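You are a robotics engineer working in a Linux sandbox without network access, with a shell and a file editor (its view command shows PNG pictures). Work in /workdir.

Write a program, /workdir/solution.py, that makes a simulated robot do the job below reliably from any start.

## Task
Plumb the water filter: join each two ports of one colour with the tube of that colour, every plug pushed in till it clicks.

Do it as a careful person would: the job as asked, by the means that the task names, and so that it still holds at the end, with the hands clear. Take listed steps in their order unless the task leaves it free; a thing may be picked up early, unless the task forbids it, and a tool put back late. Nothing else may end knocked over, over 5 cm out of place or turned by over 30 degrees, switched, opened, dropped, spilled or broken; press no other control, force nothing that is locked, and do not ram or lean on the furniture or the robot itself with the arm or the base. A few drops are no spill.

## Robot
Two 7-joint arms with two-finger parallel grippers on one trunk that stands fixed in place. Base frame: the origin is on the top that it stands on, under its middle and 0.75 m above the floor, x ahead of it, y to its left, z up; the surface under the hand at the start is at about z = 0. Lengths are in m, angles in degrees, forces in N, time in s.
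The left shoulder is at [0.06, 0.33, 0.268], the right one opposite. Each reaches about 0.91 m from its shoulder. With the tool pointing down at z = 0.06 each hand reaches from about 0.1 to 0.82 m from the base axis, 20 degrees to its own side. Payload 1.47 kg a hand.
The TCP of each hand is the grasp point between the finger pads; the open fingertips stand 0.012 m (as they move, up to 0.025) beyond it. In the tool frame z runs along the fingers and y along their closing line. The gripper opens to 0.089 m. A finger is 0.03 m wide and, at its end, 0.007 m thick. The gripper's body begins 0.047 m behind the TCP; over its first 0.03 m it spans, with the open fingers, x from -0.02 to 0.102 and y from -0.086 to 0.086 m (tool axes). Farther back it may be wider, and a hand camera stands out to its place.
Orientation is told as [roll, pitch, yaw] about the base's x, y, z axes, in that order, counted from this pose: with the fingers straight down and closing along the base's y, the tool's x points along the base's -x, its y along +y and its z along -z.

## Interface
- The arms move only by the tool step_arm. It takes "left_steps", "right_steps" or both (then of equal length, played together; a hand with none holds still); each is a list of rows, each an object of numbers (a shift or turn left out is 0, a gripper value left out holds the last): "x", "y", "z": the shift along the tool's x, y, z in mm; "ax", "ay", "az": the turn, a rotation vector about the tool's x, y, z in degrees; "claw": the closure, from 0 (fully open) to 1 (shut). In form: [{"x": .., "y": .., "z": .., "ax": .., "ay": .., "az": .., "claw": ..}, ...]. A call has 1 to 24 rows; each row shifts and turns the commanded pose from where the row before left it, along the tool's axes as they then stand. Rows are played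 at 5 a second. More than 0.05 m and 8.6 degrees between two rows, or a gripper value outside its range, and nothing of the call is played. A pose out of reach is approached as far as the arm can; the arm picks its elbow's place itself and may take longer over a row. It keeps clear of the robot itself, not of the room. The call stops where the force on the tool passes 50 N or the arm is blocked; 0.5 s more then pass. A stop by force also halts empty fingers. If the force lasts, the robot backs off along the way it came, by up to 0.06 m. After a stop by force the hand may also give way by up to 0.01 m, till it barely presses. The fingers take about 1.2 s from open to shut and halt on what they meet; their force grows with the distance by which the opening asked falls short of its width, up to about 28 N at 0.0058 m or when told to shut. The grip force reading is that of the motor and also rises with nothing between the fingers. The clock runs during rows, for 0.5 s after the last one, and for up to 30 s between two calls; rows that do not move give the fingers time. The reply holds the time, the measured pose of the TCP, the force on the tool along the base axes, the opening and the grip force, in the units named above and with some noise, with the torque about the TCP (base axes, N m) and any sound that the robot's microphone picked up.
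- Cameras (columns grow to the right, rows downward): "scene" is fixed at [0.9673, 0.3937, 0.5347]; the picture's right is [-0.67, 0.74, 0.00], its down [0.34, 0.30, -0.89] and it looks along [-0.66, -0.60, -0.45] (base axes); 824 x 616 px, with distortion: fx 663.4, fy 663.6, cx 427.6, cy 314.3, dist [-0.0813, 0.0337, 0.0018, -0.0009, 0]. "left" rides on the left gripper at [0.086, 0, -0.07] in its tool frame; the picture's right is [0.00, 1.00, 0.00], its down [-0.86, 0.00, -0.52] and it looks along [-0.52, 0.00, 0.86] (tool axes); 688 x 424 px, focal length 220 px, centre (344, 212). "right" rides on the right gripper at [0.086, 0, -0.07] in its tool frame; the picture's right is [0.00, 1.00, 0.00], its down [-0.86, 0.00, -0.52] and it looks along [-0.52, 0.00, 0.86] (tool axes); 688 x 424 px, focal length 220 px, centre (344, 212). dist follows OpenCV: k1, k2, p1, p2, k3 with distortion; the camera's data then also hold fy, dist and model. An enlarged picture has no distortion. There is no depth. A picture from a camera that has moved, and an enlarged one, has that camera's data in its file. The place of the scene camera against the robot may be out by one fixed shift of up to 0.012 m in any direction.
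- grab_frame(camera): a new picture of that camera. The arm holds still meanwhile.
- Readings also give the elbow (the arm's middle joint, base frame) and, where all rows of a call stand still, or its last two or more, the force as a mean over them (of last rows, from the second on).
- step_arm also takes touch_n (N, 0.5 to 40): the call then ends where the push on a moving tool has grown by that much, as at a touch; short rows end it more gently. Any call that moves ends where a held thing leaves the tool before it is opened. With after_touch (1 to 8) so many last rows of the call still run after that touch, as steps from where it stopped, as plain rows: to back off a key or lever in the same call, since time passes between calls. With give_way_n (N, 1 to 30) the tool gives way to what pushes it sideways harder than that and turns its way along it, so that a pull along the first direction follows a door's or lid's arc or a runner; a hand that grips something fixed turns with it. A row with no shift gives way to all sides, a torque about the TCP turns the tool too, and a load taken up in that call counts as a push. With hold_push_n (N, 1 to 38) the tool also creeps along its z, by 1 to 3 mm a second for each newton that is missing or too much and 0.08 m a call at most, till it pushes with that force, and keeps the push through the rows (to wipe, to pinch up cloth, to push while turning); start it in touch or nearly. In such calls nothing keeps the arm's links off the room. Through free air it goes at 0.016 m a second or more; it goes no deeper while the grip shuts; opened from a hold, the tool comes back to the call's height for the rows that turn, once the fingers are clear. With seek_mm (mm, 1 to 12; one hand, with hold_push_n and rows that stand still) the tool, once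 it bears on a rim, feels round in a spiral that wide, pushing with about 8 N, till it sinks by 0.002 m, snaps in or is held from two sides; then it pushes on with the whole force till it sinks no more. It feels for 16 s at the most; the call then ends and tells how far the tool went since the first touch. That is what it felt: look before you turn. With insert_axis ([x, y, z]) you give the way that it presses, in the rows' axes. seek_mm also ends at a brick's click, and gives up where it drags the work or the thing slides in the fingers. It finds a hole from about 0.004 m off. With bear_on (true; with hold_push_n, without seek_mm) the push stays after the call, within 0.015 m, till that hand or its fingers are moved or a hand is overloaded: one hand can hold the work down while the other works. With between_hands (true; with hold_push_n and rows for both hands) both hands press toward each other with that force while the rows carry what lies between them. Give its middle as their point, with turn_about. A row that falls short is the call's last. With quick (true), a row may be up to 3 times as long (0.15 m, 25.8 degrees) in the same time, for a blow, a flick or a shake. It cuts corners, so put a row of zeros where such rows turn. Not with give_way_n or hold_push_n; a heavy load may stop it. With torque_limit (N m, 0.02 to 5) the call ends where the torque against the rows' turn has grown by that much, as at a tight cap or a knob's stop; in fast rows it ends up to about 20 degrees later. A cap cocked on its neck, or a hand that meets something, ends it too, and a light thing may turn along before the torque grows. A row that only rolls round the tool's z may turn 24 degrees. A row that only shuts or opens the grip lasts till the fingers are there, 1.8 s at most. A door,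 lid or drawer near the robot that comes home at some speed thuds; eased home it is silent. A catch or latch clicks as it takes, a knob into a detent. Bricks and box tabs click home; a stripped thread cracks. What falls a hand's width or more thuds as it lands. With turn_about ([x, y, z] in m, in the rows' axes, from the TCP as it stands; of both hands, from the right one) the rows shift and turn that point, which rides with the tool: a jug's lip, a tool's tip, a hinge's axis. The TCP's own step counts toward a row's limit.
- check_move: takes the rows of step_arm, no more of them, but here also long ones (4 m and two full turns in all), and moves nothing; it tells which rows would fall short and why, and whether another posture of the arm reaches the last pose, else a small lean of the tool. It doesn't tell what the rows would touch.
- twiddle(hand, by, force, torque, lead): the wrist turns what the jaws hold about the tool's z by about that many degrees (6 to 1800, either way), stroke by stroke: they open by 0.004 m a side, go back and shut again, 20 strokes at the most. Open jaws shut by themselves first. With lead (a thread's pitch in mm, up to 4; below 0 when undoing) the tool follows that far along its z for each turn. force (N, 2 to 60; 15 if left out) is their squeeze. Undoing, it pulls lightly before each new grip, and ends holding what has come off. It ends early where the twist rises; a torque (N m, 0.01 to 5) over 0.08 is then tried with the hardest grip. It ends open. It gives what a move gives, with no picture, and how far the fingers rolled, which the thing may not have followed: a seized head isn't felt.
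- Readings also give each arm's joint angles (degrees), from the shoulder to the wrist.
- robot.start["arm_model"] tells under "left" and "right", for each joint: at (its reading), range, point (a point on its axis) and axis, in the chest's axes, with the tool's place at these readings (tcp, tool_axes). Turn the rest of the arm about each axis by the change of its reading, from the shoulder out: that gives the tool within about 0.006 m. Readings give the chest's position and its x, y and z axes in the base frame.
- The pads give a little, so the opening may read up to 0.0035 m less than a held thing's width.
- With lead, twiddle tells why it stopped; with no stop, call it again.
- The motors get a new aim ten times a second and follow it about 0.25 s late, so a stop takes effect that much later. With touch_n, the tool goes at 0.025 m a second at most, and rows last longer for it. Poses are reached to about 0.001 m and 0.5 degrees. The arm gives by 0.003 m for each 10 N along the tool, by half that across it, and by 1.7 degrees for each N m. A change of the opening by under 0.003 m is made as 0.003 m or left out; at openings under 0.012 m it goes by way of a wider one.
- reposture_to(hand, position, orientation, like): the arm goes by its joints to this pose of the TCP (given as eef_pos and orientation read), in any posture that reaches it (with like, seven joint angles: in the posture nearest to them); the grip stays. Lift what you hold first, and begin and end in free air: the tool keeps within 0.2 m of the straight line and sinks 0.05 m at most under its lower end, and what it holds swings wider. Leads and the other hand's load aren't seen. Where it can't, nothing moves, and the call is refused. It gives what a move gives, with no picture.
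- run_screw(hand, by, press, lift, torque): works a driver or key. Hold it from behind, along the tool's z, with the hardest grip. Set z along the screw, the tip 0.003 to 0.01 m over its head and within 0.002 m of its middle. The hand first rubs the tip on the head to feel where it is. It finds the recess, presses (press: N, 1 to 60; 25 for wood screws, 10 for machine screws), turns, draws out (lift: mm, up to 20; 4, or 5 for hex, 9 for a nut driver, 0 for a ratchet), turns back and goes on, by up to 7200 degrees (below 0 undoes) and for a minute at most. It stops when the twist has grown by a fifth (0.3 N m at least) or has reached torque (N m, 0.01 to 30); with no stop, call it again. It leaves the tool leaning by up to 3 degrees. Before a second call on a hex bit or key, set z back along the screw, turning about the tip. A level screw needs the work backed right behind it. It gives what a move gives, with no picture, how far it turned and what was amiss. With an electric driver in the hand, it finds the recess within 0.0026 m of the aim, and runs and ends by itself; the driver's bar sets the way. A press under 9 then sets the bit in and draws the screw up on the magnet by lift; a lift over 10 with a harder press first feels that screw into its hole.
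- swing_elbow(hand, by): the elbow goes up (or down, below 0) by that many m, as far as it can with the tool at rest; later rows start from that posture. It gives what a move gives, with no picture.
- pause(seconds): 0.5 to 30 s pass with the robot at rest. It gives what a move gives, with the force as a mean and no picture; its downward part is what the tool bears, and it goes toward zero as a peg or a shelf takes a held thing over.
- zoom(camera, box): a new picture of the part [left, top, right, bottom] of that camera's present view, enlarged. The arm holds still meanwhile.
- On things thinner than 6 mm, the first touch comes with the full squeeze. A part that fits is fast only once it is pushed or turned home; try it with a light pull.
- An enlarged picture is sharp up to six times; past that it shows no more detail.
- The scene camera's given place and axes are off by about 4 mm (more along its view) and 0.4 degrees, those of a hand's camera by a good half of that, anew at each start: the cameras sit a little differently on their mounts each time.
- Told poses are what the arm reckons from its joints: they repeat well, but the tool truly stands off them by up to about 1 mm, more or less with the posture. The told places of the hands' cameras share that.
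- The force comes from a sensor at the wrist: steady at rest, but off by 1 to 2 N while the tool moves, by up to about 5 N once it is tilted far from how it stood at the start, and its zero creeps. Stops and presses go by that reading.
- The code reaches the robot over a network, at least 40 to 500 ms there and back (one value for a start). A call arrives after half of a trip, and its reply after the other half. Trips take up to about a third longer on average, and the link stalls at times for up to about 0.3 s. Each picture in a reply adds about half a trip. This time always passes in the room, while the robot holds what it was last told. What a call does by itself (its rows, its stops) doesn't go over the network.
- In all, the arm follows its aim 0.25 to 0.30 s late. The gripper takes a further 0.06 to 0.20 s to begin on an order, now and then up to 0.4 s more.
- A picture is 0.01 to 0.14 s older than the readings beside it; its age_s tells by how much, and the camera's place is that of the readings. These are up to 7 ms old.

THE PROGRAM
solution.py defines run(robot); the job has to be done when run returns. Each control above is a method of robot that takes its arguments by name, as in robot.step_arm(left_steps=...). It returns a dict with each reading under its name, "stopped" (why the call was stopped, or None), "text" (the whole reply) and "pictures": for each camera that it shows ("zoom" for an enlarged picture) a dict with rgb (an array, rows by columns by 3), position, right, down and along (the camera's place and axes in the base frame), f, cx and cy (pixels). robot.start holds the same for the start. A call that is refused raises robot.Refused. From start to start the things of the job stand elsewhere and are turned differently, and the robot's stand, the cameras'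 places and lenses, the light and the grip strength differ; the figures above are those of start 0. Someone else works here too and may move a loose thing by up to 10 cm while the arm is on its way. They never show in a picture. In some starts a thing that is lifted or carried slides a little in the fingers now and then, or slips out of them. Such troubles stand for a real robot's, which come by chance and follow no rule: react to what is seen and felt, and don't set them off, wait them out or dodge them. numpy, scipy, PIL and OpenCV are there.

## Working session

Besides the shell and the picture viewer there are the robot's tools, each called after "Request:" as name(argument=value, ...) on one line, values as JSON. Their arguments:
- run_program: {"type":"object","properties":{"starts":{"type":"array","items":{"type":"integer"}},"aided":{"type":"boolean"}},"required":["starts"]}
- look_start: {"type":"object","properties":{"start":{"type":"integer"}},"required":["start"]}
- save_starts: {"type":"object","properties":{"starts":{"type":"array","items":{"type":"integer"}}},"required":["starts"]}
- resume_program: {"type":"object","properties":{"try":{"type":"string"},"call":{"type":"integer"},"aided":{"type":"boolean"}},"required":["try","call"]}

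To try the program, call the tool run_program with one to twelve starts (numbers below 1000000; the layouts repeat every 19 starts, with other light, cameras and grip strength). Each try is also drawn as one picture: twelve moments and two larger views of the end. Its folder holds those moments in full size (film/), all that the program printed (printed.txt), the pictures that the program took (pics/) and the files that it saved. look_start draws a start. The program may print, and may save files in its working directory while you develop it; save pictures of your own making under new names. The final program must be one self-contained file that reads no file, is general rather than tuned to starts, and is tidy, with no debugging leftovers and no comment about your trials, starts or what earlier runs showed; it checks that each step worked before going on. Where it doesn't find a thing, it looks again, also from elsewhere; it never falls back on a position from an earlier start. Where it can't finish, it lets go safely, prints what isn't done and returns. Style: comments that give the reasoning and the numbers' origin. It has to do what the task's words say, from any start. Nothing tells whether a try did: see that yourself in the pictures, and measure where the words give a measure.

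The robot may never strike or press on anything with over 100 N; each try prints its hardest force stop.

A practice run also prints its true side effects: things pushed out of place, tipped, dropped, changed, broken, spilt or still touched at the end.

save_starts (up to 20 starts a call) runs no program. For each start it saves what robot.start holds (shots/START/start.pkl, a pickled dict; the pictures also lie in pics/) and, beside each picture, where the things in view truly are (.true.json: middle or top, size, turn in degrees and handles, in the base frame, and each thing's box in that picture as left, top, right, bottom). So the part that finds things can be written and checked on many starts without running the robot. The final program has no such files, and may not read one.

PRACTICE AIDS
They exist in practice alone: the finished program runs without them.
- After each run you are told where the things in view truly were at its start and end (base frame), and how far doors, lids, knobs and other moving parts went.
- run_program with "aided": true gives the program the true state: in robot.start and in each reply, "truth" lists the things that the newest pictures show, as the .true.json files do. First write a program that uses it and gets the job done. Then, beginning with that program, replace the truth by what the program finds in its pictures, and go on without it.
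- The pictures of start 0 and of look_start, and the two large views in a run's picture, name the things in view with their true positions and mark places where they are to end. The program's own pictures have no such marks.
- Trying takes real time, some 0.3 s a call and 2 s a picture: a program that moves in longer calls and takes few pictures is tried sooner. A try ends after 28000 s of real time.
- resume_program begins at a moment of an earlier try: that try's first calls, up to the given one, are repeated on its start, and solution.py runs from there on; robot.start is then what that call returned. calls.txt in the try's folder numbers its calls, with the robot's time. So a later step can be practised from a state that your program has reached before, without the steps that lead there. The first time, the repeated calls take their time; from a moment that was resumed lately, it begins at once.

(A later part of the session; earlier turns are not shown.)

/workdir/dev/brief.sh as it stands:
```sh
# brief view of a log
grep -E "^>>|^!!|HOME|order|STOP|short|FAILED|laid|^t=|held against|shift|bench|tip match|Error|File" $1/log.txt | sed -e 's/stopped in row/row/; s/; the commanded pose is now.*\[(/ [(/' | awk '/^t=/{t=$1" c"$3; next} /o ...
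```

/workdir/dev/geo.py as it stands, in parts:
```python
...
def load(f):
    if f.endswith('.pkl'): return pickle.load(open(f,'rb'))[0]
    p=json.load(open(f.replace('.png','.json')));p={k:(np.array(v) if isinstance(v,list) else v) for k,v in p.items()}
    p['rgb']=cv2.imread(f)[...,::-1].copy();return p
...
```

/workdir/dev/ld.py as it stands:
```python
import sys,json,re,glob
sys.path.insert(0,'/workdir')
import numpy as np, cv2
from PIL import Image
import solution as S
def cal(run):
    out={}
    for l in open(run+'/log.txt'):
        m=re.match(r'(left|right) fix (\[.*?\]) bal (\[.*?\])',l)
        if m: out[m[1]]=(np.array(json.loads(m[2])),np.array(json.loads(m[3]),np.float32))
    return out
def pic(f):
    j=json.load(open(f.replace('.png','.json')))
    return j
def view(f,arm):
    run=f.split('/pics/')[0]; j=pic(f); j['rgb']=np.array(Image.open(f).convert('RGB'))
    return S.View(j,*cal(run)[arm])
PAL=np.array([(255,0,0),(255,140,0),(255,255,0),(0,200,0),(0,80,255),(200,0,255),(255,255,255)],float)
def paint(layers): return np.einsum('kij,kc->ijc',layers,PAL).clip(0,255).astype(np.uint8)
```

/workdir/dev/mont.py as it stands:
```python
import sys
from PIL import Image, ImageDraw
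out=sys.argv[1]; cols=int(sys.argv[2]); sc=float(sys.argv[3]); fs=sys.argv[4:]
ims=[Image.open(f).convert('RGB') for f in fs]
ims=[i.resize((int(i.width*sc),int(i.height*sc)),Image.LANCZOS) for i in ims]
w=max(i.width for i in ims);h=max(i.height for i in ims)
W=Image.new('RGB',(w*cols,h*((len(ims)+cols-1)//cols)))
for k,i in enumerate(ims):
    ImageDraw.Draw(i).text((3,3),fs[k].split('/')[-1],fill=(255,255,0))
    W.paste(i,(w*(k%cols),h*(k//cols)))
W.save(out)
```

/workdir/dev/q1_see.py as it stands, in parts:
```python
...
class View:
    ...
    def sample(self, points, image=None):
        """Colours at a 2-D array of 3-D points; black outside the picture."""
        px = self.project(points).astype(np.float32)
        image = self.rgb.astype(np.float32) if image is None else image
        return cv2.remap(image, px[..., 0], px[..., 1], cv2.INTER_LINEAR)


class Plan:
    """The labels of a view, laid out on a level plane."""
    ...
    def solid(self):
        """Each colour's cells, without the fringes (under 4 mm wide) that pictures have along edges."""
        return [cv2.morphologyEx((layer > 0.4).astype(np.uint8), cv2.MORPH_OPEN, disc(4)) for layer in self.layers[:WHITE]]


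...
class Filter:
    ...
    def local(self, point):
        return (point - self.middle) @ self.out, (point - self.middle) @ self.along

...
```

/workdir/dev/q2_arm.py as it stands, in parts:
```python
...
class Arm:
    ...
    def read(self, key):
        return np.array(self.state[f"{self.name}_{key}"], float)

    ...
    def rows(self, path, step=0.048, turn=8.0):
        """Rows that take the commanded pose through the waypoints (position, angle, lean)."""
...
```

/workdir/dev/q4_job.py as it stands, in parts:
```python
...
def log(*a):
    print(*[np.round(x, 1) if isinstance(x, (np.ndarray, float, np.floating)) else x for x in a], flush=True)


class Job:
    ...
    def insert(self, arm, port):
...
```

View /tmp/m117.png

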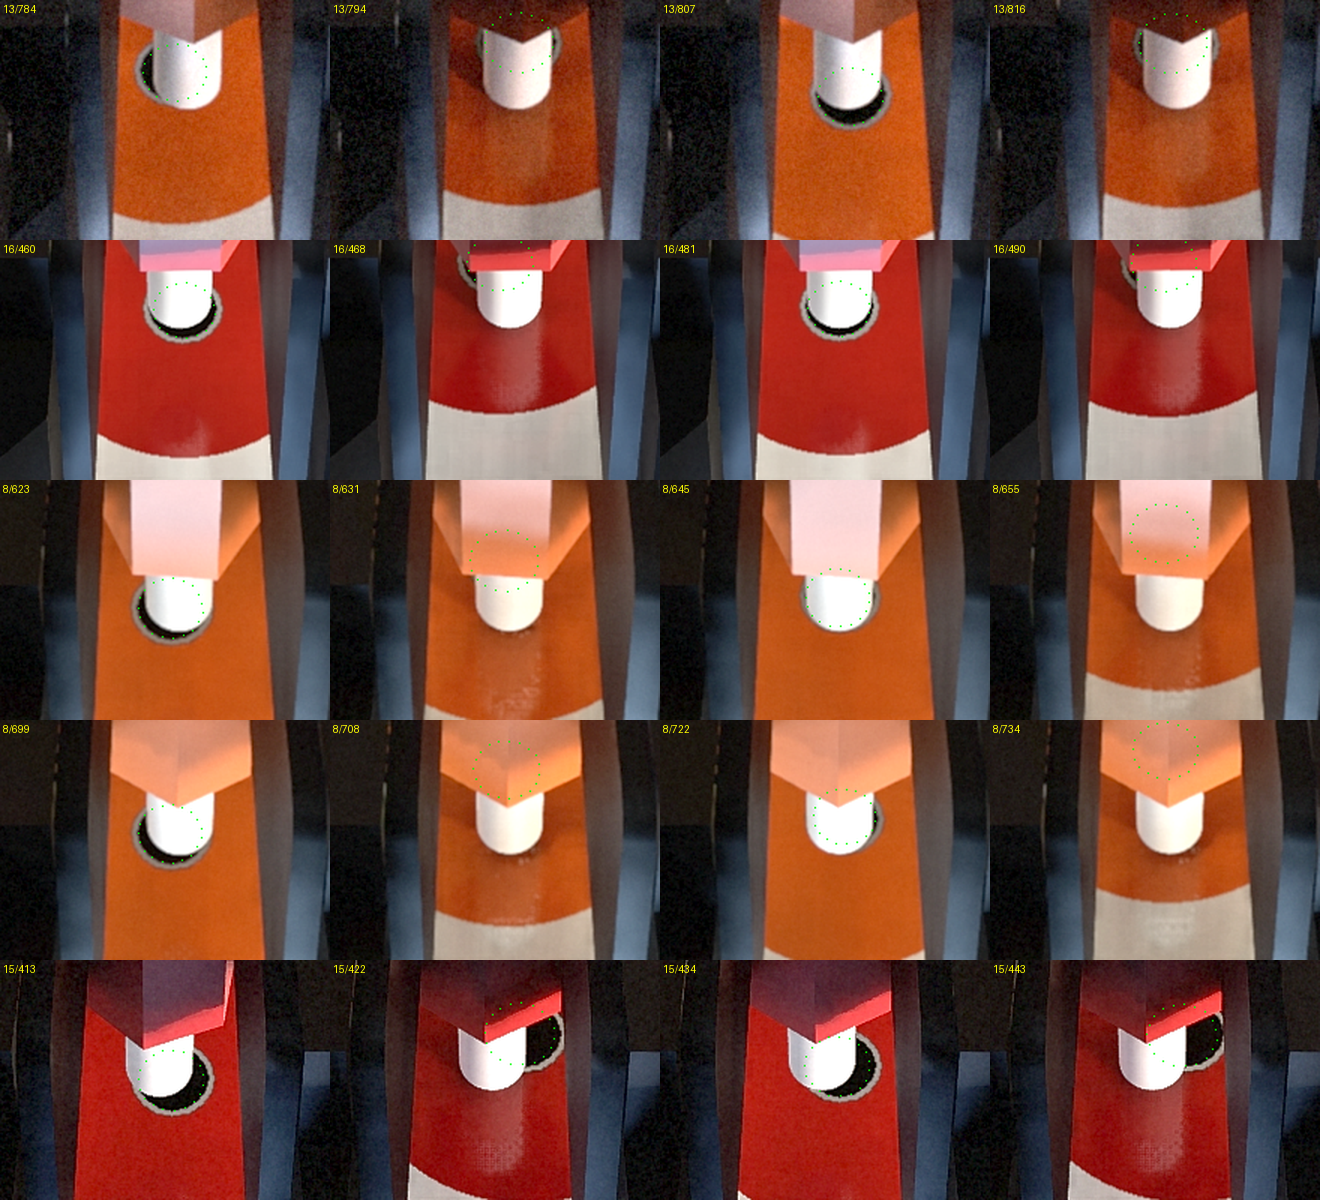

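```bash
cd /workdir; ls runs/018_start13/film; python3 dev/mont.py /tmp/m118.png 3 0.68 runs/018_start13/film/{03,05,07,09,10,11}_*.png; python3 - <<'E'
import pickle,glob
import numpy as np
np.set_printoptions(precision=3,suppress=True,linewidth=200)
s=pickle.load(open('/workdir/shots/13/start.pkl','rb'))
m=s['arm_model']['left']
for k in m: print(k,np.array(m[k]).tolist())
for f in sorted(glob.glob('/workdir/shots/*/start.pkl'),key=lambda f:int(f.split('/')[-2])):
    s=pickle.load(open(f,'rb')); print(f.split('/')[-2],np.array(s['left_joint angles']),np.array(s['left_elbow']),np.array(s['right_joint angles']),np.array(s['right_elbow']))
E
```

```text
00_0s.png
01_42s.png
02_91s.png
03_165s.png
04_258s.png
05_400s.png
06_578s.png
07_713s.png
08_879s.png
09_1138s.png
10_1404s.png
11_1698s.png
at [75.62, -41.8, -43.51, 126.14, -27.32, 87.14, -138.26]
range [[-175.0, 175.0], [-116.0, 118.0], [-175.0, 175.0], [-3.0, 181.0], [-175.0, 175.0], [-95.0, 178.0], [-175.0, 175.0]]
point [[0.06, 0.33, 0.0], [0.06, 0.33, 0.0], [0.0115, 0.5192, 0.2185], [0.0536, 0.5007, 0.2438], [0.3349, 0.297, 0.2957], [0.3349, 0.297, 0.2957], [0.3915, 0.2462, 0.1987]]
axis [[0.0, 0.0, -1.0], [0.9687, 0.2484, 0.0], [0.1655, -0.6457, -0.7455], [0.575, 0.6773, -0.4589], [-0.7446, 0.6656, 0.0493], [0.6664, 0.7456, -0.0006], [0.0, 0.0008, 1.0]]
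slides [False, False, False, False, False, False, False]
tcp [0.3915, 0.2461, 0.0489]
tool_axes [[-1.0, 0.001, 0.0], [0.001, 1.0, -0.0008], [0.0, -0.0008, -1.0]]
0 [  39.7  -15.     7.4  104.     2.    90.9 -132.9] [0.036 0.341 0.565] [-63.7 -29.2  36.  127.2  17.1  77.7 144.9] [ 0.041 -0.221  0.545]
1 [  35.4  -14.7  -10.4  119.4   -2.7   75.1 -154. ] [0.046 0.352 0.565] [  54.   -23.3  -17.6  125.3   -7.1   77.2 -140.7] [ 0.032 -0.396  0.557]
2 [  53.3  -29.7  -29.9  128.1  -14.6   78.6 -150.3] [0.018 0.43  0.545] [  27.7    1.6    7.    93.3   -0.2   84.9 -145.2] [ 0.11  -0.296  0.559]
3 [  39.9  -19.4   -5.1  110.3   -1.7   89.2 -144.8] [0.026 0.364 0.562] [  79.9  -33.1  -46.8  122.2  -23.7   82.5 -138.5] [ 0.075 -0.464  0.533]
4 [  51.3  -19.9  -14.   109.4   -4.8   89.9 -141.9] [0.038 0.378 0.561] [  62.4  -23.4  -22.8  111.4   -8.9   90.4 -138.8] [ 0.045 -0.403  0.556]
5 [  68.3  -34.9  -27.3  117.1  -15.2   94.5 -135.8] [0.035 0.459 0.535] [  40.3  -14.    -2.9  105.8   -0.8   88.1 -142.4] [ 0.046 -0.345  0.565]
6 [  69.2  -37.2  -36.4  113.7  -21.2   97.2 -144. ] [0.038 0.475 0.527] [  38.1  -11.8    0.6  110.4    0.2   81.4 -141.3] [ 0.053 -0.335  0.566]
7 [-21.1 -17.6 -29.5 121.7  -8.9  74.  133. ] [0.009 0.338 0.561] [  36.6   -8.4    4.   115.1    0.6   73.3 -139.6] [ 0.065 -0.322  0.566]
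8 [  51.6  -36.7  -28.   121.6  -16.3   91.7 -151.9] [-0.006  0.453  0.531] [  46.   -14.9   -7.8  113.8   -2.1   81.  -141.1] [ 0.048 -0.353  0.565]
9 [  36.8  -12.1    1.7  113.3    0.3   78.7 -141.6] [0.051 0.335 0.566] [  71.1  -56.5  -38.2  129.8  -31.5   98.5 -137.7] [ 0.019 -0.55   0.464]
10 [  52.   -21.5  -15.   116.    -5.5   84.8 -141.5] [0.034 0.386 0.559] [  63.1  -38.9  -24.7  122.   -15.3   94.1 -137.6] [ 0.013 -0.471  0.526]
11 [  46.9  -13.6   -8.   111.5   -1.9   82.  -140.6] [0.053 0.349 0.565] [  63.9  -35.5  -24.7  118.1  -14.1   94.7 -137.8] [ 0.022 -0.458  0.534]
12 [  62.   -27.5  -23.1  114.   -10.4   91.5 -139. ] [0.035 0.421 0.55 ] [  58.4  -23.   -20.1  114.3   -7.7   87.3 -139.8] [ 0.039 -0.398  0.557]
13 [  75.6  -41.8  -43.5  126.1  -27.3   87.1 -138.3] [0.054 0.501 0.512] [  45.1  -16.    -7.5  113.8   -2.    82.1 -141.8] [ 0.043 -0.357  0.564]
14 [  49.6  -31.9  -15.8  119.4   -8.3   91.5 -144.2] [-0.002  0.424  0.543] [  35.9  -10.     3.8  113.6    0.5   76.3 -140.5] [ 0.059 -0.327  0.566]
15 [  22.3    7.2   16.2   80.4   -2.    92.6 -141.8] [0.135 0.284 0.552] [  64.1  -54.8  -33.2  125.8  -27.2  102.6 -142.8] [-0.008 -0.535  0.473]
16 [  35.9  -26.8  -16.4  126.6   -7.5   79.3 -157.5] [-0.002  0.393  0.552] [  62.9  -22.7  -23.   109.    -8.5   92.1 -138.9] [ 0.047 -0.4    0.557]
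17 [  75.4  -41.2  -44.2  127.6  -27.4   85.1 -138.3] [0.054 0.498 0.513] [  41.5  -14.6   -4.2  105.7   -1.2   88.8 -142.5] [ 0.045 -0.348  0.565]
18 [  62.4  -32.   -24.   119.1  -12.5   90.6 -138.4] [0.026 0.442 0.542] [  58.4  -21.   -19.6  108.5   -6.9   91.4 -140. ] [ 0.044 -0.389  0.559]
```

View /tmp/m118.png

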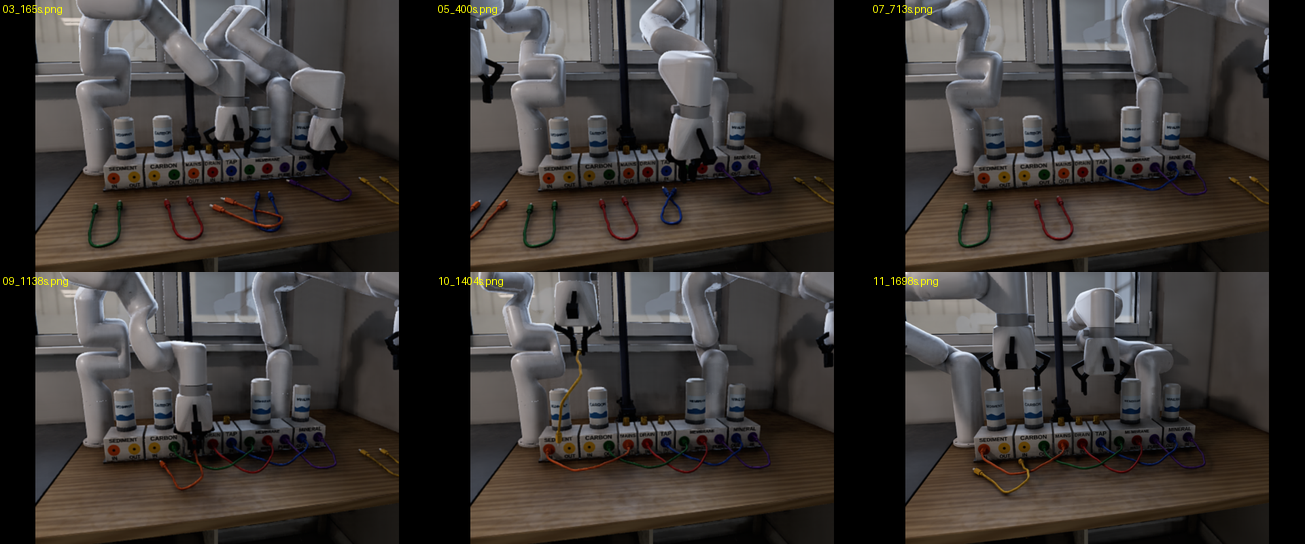

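```bash
cd /workdir; awk '/^t=243/,/^t=484/' runs/018_start13/log.txt | grep -E "^t=|under|>>" | grep -vE "yellow|green" | cut -c1-150;  awk '/^t=641/,/^t=938/' runs/018_start13/log.txt | grep -E "^t=|under|>>" | grep -vE "yellow|green" | cut -c1-150; ls runs/018_start13/pics | grep zoom.png | awk -F_ '$1>=455 && $1<=500' | tr '\n' ' '
```

```text
t=243 call 165 survey
      red 692 under  | r d120 s-167 a6 q0.96 c0.00 r0.0 -1 | r d112 s-107 a6 q0.96 c0.00 r0.0 +1
      orange 911 under b | o d169 s-40 a36 q0.99 c0.00 r0.0 -1 | o d134 s-1 a46 q0.98 c0.00 r0.0 +1
      blue 639 under o | b d127 s117 a-9 q0.98 c0.00 r0.0 +1 | b d120 s78 a-19 q0.98 c0.00 r0.0 -1
>> o d134 s-1 a46 q0.98 right cost 0.06 to [  85.  -425.4]
t=294 call 192 survey
      red 691 under  | r d122 s-166 a6 q0.96 c0.00 r0.0 -1 | r d113 s-108 a6 q0.96 c0.00 r0.0 +1
      orange 888 under  | o d86 s-502 a11 q0.99 c0.00 r0.0 -1 | o d78 s-426 a1 q0.98 c0.00 r0.0 +1
      blue 858 under  | b d103 s94 a-44 q0.95 c0.35 r0.0 +1 | b d121 s103 a-84 q0.94 c0.38 r0.0 -1
>> o d86 s-502 a11 q0.99 right cost 0.05 to [  85.  -495.3]
t=338 call 218 survey
      red 681 under  | r d120 s-166 a6 q0.96 c0.00 r0.0 -1 | r d113 s-108 a6 q0.93 c0.00 r0.0 +1
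      orange 871 under  | o d86 s-428 a-9 q0.98 c0.00 r0.0 +1 | o d78 s-496 a-4 q0.98 c0.00 r0.0 -1
      blue 862 under  | b d121 s103 a-84 q0.94 c0.39 r0.0 -1 | b d101 s94 a-44 q0.94 c0.32 r0.0 +1
>> tug b d133 s23 a-81 q0.84 left
t=388 call 245 survey
      red 674 under  | r d121 s-166 a6 q0.95 c0.00 r0.0 -1 | r d112 s-108 a6 q0.96 c0.00 r0.0 +1
      orange 872 under  | o d84 s-426 a-9 q0.99 c0.00 r0.0 +1 | o d78 s-496 a-4 q0.99 c0.00 r0.0 -1
      blue 792 under  | b d80 s35 a-24 q0.94 c0.30 r0.0 -1 | b d78 s13 a11 q0.92 c0.36 r0.0 +1
>> tug b d158 s27 a9 q0.84 left
t=438 call 272 survey
      red 682 under  | r d120 s-167 a6 q0.98 c0.00 r0.0 -1 | r d113 s-107 a6 q0.96 c0.01 r0.0 +1
      orange 890 under  | o d83 s-426 a-9 q0.99 c0.00 r0.0 +1 | o d77 s-497 a-4 q0.98 c0.00 r0.0 -1
      blue 870 under  | b d84 s60 a-4 q0.99 c0.01 r0.0 +1 | b d79 s30 a-14 q0.96 c0.00 r0.0 -1
>> o d83 s-426 a-9 q0.99 right cost 0.05 to [  85.  -535.2]
t=484 call 298 survey
t=641 call 409 survey
      red 693 under  | r d121 s-166 a6 q0.96 c0.02 r0.0 -1 | r d112 s-108 a6 q0.97 c0.00 r0.0 +1
      orange 912 under  | o d79 s-537 a1 q0.99 c0.00 r0.0 +1 | o d84 s-605 a6 q0.99 c0.00 r0.0 -1
>> o d79 s-537 a1 q0.99 right cost 0.05 to [  85.  -565.2]
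t=688 call 435 survey
      red 712 under  | r d120 s-167 a7 q0.98 c0.00 r0.0 -1 | r d112 s-107 a7 q0.98 c0.02 r0.0 +1
      orange 954 under  | o d80 s-568 a2 q0.98 c0.00 r0.0 +1 | o d86 s-638 a7 q0.98 c0.01 r0.0 -1
>> o d80 s-568 a2 q0.98 right cost 0.07 to [  85.  -595.4]
t=733 call 461 survey
      red 718 under  | r d120 s-166 a6 q0.98 c0.01 r0.0 -1 | r d113 s-107 a6 q0.97 c0.03 r0.0 +1
      orange 982 under  | o d76 s-596 a1 q0.98 c0.00 r0.0 +1 | o d84 s-668 a11 q0.98 c0.00 r0.0 -1
>> o d76 s-596 a1 q0.98 right cost 0.06 to [  85.  -625.6]
t=780 call 487 survey
      red 685 under  | r d120 s-168 a6 q0.96 c0.00 r0.0 -1 | r d112 s-108 a6 q0.98 c0.00 r0.0 +1
      orange 996 under  | o d81 s-626 a1 q0.98 c0.00 r0.0 +1 | o d85 s-688 a6 q0.99 c0.00 r0.0 -1
>> o d81 s-626 a1 q0.98 right cost 0.25 to [  85.  -455.4]
t=826 call 513 survey
      red 708 under  | r d120 s-167 a6 q0.99 c0.00 r0.0 -1 | r d113 s-107 a6 q0.98 c0.01 r0.0 +1
      orange 962 under  | o d87 s-527 a6 q0.99 c0.00 r0.0 -1 | o d79 s-459 a1 q0.98 c0.00 r0.0 +1
>> o d79 s-459 a1 q0.98 right cost 0.25 to [  60.  -395.3]
t=872 call 539 survey
      red 708 under  | r d121 s-166 a6 q0.98 c0.01 r0.0 -1 | r d112 s-108 a6 q0.96 c0.00 r0.0 +1
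      orange 936 under  | o d61 s-467 a6 q0.99 c0.00 r0.0 -1 | o d53 s-397 a1 q0.98 c0.00 r0.0 +1
>> r d112 s-108 a6 q0.96 right cost -0.35 to 8
t=938 call 584 survey
455_zoom.png 458_zoom.png 459_zoom.png 463_zoom.png 465_zoom.png 482_zoom.png 483_zoom.png 485_zoom.png 486_zoom.png 490_zoom.png 492_zoom.png 
```

```bash
cd /workdir; for s in 0 4 6 7 12 17 18 10; do echo "== $s"; sh dev/brief.sh runs/018_start$s | sed -e 's/ offset \[[^]]*\]//' | grep -vE '^t=[0-9]+ c[0-9]+ \[[^]]*\] >> [a-z] d[^;]*; HOME [0-9]+;$' | cut -c1-260; done
```

```text
== 0
 bench [ 735. -475.] next table z 25.6;
t=54 c37 [ b6 p9 r8 g3 o0 y2 ] >> y d174 s196 a23 q0.98 right cost 0.07 to [  85. -375.]; z 27.0;
t=382 c257 [ r8 g3 o0 y2 ] >> o d156 s-36 a13 q0.99 right cost 0.06 to [  85.  -505.6]; z 26.8;
== 4
 bench [ 660. -540.] next table z 24.8;
t=214 c141 [ b6 r8 g3 o4 y2 ] >> y d130 s150 a-20 q0.99 right cost 0.08 to [  85.  -441.3]; z 26.0;
t=408 c260 [ r8 g3 o0 y2 ] >> g d143 s-370 a-20 q0.98 right cost 0.07 to [  85.  -641.3]; z 26.3;
t=459 c286 [ r8 g3 o0 y2 ] >> r d61 s-263 a-5 q0.97 right cost 0.07 to [ 85.  -11.2]; z 25.9;
t=630 c393 [ g3 o4 y2 ] >> o d47 s-163 a-0 q0.98 right cost 0.05 to [  85.  -201.4]; z 26.0;
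== 6
 bench [ 670. -545.] next table z 25.6;
t=58 c38 [ p9 b6 r8 g3 o0 y2 ] >> y d80 s151 a4 q0.99 right cost 0.50 to [  85. -514.]; z 28.1;
t=112 c65 [ p9 b6 r8 g3 o0 y2 ] >> tug p d202 s296 a3 q0.84 left; shift to 85.0 205.9; z 31.1;
t=160 c92 [ p9 b6 r8 g3 o0 y2 ] >> tug p d158 s208 a-11 q0.82 left; shift to 85.0 245.6; z 25.8;
t=209 c119 [ p9 b6 r8 g3 o0 y2 ] >> tug p d173 s249 a-4 q0.80 left; shift to 85.0 276.0; z 25.9;
t=258 c146 [ p9 b6 r8 g3 o0 y2 ] >> tug p d176 s277 a-4 q0.80 left; shift to 85.0 315.7; z 26.3;
t=306 c173 [ p9 b6 r8 g3 o0 y2 ] >> tug p d161 s343 a34 q0.83 left; shift to 85.0 175.8; z 31.6;
t=634 c393 [ r8 g3 o0 y2 ] >> o d148 s-108 a3 q0.98 right cost 0.07 to [  85.  -644.7]; z 27.8;
t=808 c503 [ g3 o0 y2 ] >> g d127 s-382 a28 q0.98 right cost -0.36 to 3; push 0.1:0 0.5:3 0.7:6 0.8:10 1.3:13 side [13.4 -0.9 -3.9] FAILED; HOME 3;
== 7
 bench [ 715. -485.] next table z 25.2;
t=56 c37 [ p9 b6 r8 g3 o0 y1 ] >> y d97 s158 a-6 q0.99 right cost 0.08 to [  85.  -515.6]; z 26.2;
t=256 c167 [ b6 r8 g3 o0 y2 ] >> o d141 s-60 a114 q0.99 right cost 0.07 to [  85.  -575.8]; z 26.9;
== 12
 bench [ 650. -555.] next table z 25.9;
t=226 c143 [ b6 r8 g3 o4 y2 ] >> y d71 s100 a2 q0.99 right cost 0.08 to [  85.  -585.2]; z 28.1;
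t=369 c222 [ b6 r8 g3 o4 y2 ] >> b d54 s146 a32 q0.98 left cost -0.36 to 6; push -0.2:-0 0.2:3 0.2:6 0.5:9 0.7:13 side [12.6 -0.  -4.2] FAILED; HOME 6;
t=439 c271 [ r8 g3 o0 y2 ] >> o d67 s-187 a2 q0.97 right cost 0.06 to [  85.  -315.1]; z 26.8;
== 17
 bench [ 705. -515.] next table z 25.2;
t=62 c38 [ p11 b6 r8 g3 o0 y2 ] >> y d80 s159 a19 q0.99 right cost 0.08 to [  85.  -475.2]; z 26.2;
t=356 c209 [ p11 r8 g3 o0 y2 ] >> p d56 s316 a-31 q0.98 left cost -0.36 to 11; STOP row 6 (left hand): the held thing left the tool [('left', array([392.8, 367.3, 104.4]), array([ 0.6, -0.2; !! row 6 (left hand): the held thing left the tool; the commanded pos
t=462 c277 [ r8 g3 o0 y2 ] >> o d92 s-85 a39 q0.98 right cost 0.07 to [  85.  -605.7]; z 26.3; !! seated 9 75.5;
== 18
 bench [ 700. -505.] next table z 25.5;
t=58 c37 [ p11 b6 r8 g3 o0 y2 ] >> y d118 s208 a9 q0.98 right cost 0.08 to [  85.  -375.8]; z 26.4;
t=402 c257 [ r8 g3 o0 y2 ] >> tug o d192 s-51 a14 q0.84 right; shift to 85.0 -605.9; z 30.2;
t=712 c454 [ o0 y2 ] >> tug o d185 s-602 a-9 q0.78 right; shift to 85.0 -245.7; z 26.6;
t=762 c481 [ o0 y2 ] >> tug o d110 s-232 a14 q0.91 right; shift to 85.0 -215.6; z 28.6;
t=811 c508 [ o0 y2 ] >> tug o d179 s-187 a36 q0.79 right; shift to 85.0 -315.6; z 26.0;
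== 10
 bench [ 705. -495.] next table z 25.3;
t=196 c137 [ b10 r8 g3 o0 y2 ] >> tug y d121 s52 a-1 q0.86 right; shift to 85.0 -524.4; z 30.5;
t=312 c208 [ b10 r8 g3 o0 y2 ] >> b d53 s136 a-31 q0.99 left cost -0.34 to 10; STOP row 6 (left hand): the held thing left the tool [('left', array([345.1,  74.4, 105.1]), array([ 0.2, -0.1; !! row 6 (left hand): the held thing left the tool; the commanded pos
t=412 c277 [ r8 g3 o0 y2 ] >> o d78 s-30 a4 q0.99 right cost 0.06 to [  85.  -604.4]; z 26.9;
```

```bash
cd /workdir; cat > dev/seq.py <<'E'
# top-down crops of the surveys of a run: seq.py out run s_low s_high t1 t2 ...
import sys; sys.path.insert(0,'/workdir/dev')
from ld import *
from PIL import ImageDraw
def surveys(run):
    fs=sorted(glob.glob(run+'/pics/*zoom.png'),key=lambda f:int(f.split('/')[-1].split('_')[0]))
    wide=[f for f in fs if pic(f)['f']<400][2*2:]
    L=open(run+'/log.txt').read().split('\n'); out=[]; unit=None
    for l in L:
        m=re.match(r'\s+filter \[\s*(\S+)\s+(\S+)\s+(\S+)\s*\] (\S+)',l)
        if m: unit=S.Filter(float(m[1])/1000,float(m[2])/1000,float(m[4]),float(m[3])/1000)
        m=re.match(r't=(\d+) call',l)
        if m: out.append((int(m[1]),unit,wide[4*len(out):4*len(out)+4]))
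    return out
if __name__=='__main__':
    out,run=sys.argv[1:3]; tiles=[]; sv={t:(u,f) for t,u,f in surveys(run)}
    for a in sys.argv[3:]:
        t,mid=map(int,a.split(':')); unit,fs=sv[t]
        vs=[view(f,a) for f,a in zip(fs,('left','right')*2)]
        v=min(vs,key=lambda v:abs(unit.local(v.origin)[1]-mid/1000))
        d,s=np.meshgrid(np.arange(-0.02,0.32,0.001),np.arange(-0.13,0.13,0.001)+mid/1000,indexing='ij')
        P=unit.middle*[1,1,0]+d[...,None]*unit.out+s[...,None]*unit.along+S.UP*0.007
        im=v.sample(P); im=(255*(im/np.percentile(im,99.5)).clip(0,1)**0.75).astype(np.uint8)
        im=Image.fromarray(im); ImageDraw.Draw(im).text((3,325),f'{t} s{mid}',fill=(255,255,0)); tiles.append(im)
    c=min(len(tiles),5); W=Image.new('RGB',(260*c,340*((len(tiles)+c-1)//c)))
    for k,im in enumerate(tiles): W.paste(im,(260*(k%c),340*(k//c)))
    W.save(out)
E
python3 dev/seq.py /tmp/a.png runs/018_start6 112:270 160:200 209:250 258:280 306:310; grep -E "^t=" runs/018_start18/log.txt | tr '\n' ' ' | cut -c1-600;  python3 dev/seq.py /tmp/b.png runs/018_start18 402:-40 712:-600 762:-240 811:-210; python3 dev/seq.py /tmp/c.png runs/018_start13 243:50 294:60 388:30 438:40 733:-100; python3 dev/mont.py /tmp/m119.png 1 1 /tmp/a.png /tmp/b.png /tmp/c.png; awk '/^t=112/,/^t=430/' runs/018_start6/log.txt | grep -E "purple|>>" | cut -c1-150
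```

```text
t=58 call 37 survey t=115 call 64 survey t=196 call 116 survey t=263 call 164 survey t=332 call 208 survey t=402 call 257 survey t=458 call 285 survey t=528 call 329 survey t=584 call 368 survey t=654 call 413 survey t=712 call 454 survey t=762 call 481 survey t=811 call 508 survey t=861 call 535 survey t=924 call 576 survey t=997 call 627 survey t=1074 call 678 survey t=1142 call 727 survey 
      purple 870 under  | p d118 s298 a-2 q0.95 c0.34 r0.0 +1 | p d131 s313 a-37 q0.95 c0.32 r0.0 -1
>> tug p d202 s296 a3 q0.84 left
      purple 865 under  | p d67 s197 a24 q0.94 c0.35 r0.0 +1 | p d67 s217 a-6 q0.93 c0.42 r0.0 -1
>> tug p d158 s208 a-11 q0.82 left
      purple 885 under  | p d86 s225 a34 q0.95 c0.34 r0.0 +1 | p d85 s247 a-1 q0.92 c0.39 r0.0 -1
>> tug p d173 s249 a-4 q0.80 left
      purple 876 under  | p d87 s256 a34 q0.93 c0.40 r0.0 +1 | p d86 s274 a-1 q0.92 c0.42 r0.0 -1
>> tug p d176 s277 a-4 q0.80 left
      purple 759 under  | p d89 s311 a4 q0.93 c0.34 r0.0 -1 | p d87 s295 a34 q0.92 c0.37 r0.0 +1
>> tug p d161 s343 a34 q0.83 left
      purple 882 under  | p d81 s174 a-17 q0.99 c0.12 r0.0 -1 | p d75 s200 a-12 q0.98 c0.17 r0.0 +1
>> p d81 s174 a-17 q0.99 left cost 0.24 to 9
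      purple 690 under  | p d50 s325 a-46 q0.98 c0.00 r0.0 +1
>> p d50 s325 a-46 q0.98 left cost -0.36 to 11
>> b d107 s7 a8 q0.99 left cost -0.35 to 6
>> b d50 s135 a-27 q0.98 left cost -0.36 to 10
>> o d148 s-108 a3 q0.98 right cost 0.07 to [  85.  -644.7]
>> r d113 s-166 a18 q0.99 left cost -0.34 to 8
>> r d84 s10 a48 q0.98 left cost -0.08 to 5
>> g d127 s-382 a28 q0.98 right cost -0.36 to 3
>> g d32 s-63 a-12 q0.98 left cost -0.09 to 7
>> o d75 s-646 a3 q0.96 right cost -0.33 to 0
>> o d47 s-215 a-27 q0.98 right cost -0.26 to 4
>> y d89 s-445 a-7 q0.99 right cost -0.36 to 2
>> y d84 s-339 a48 q0.98 right cost -0.12 to 1
```

View /tmp/m119.png

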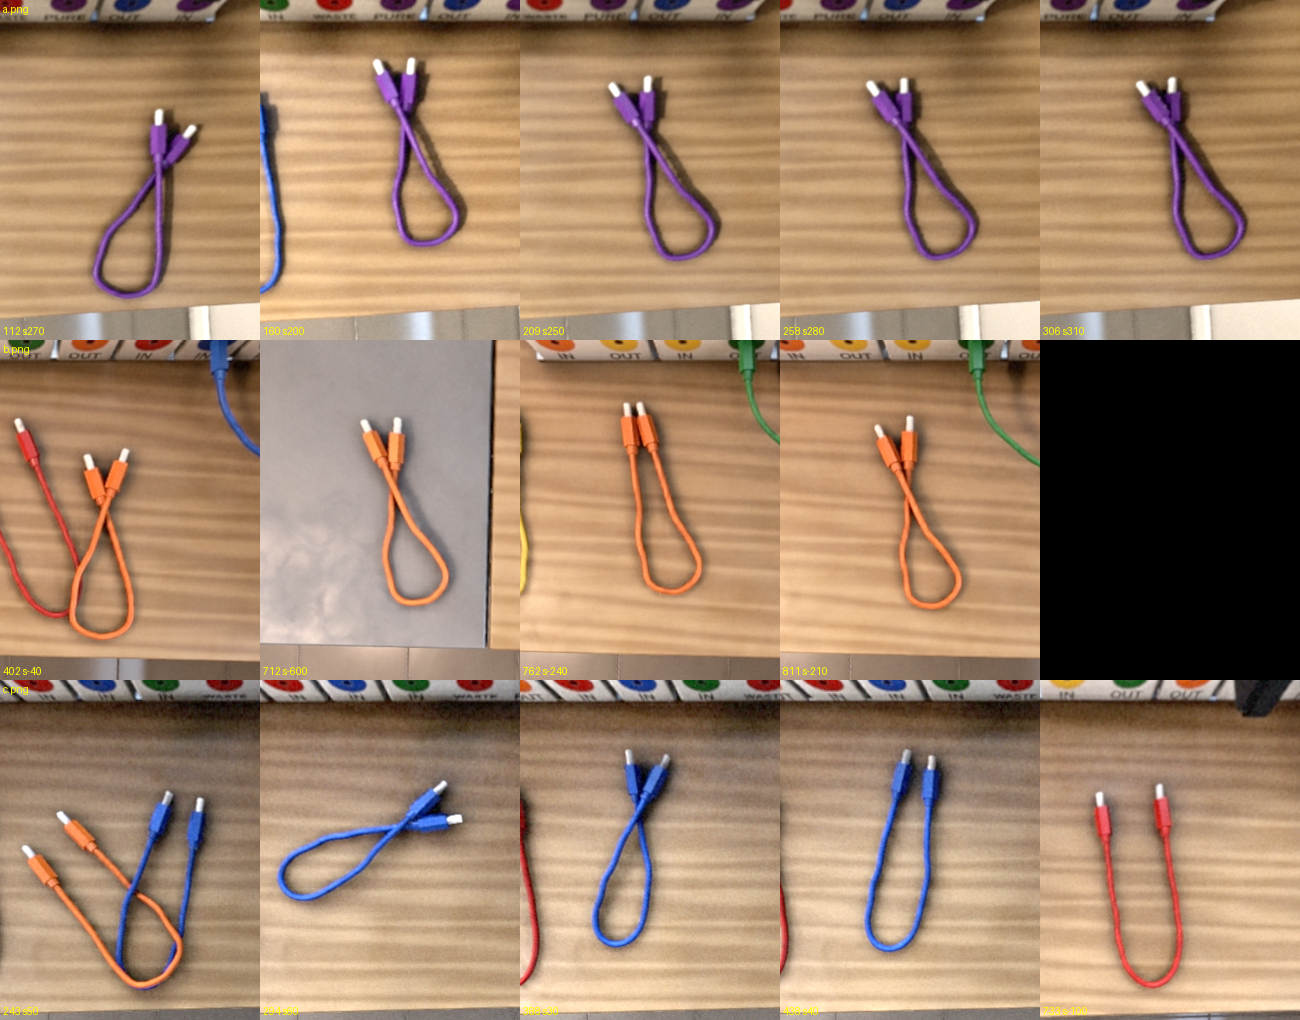

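```bash
cd /workdir; cat > dev/t10.py <<'E'
import sys; sys.path.insert(0,'/workdir/dev')
from seq import *
run=sys.argv[2]; sv={t:(u,f) for t,u,f in surveys(run)}; rows=[]
for t in map(int,sys.argv[3:]):
    unit,fs=sv[t]; vs=[view(f,a) for f,a in zip(fs,('left','right')*2)]; row=[]
    for v in vs[:2]:
        p=S.Plan([v],S.REST_Z,v.origin-[0.3,0.2,0],v.origin+[0.1,0.2,0])
        out,al=unit.local(p.points); p.layers[:,(out<0.003)&(abs(al)<0.37)]=0
        im=v.sample(p.points); im=(255*(im/np.percentile(im,99.5)).clip(0,1)**0.75).astype(np.uint8)
        sol=np.array(p.solid()+[np.zeros_like(out)])
        row.append(np.vstack([im[60:300],paint(p.layers)[60:300],paint(sol)[60:300]])[:,:400])
    rows.append(np.hstack(row[::-1]))
Image.fromarray(np.hstack(rows)).save(sys.argv[1])
E
python3 dev/t10.py /tmp/m120.png runs/018_start13 294 733
```

```text
(no output)
```

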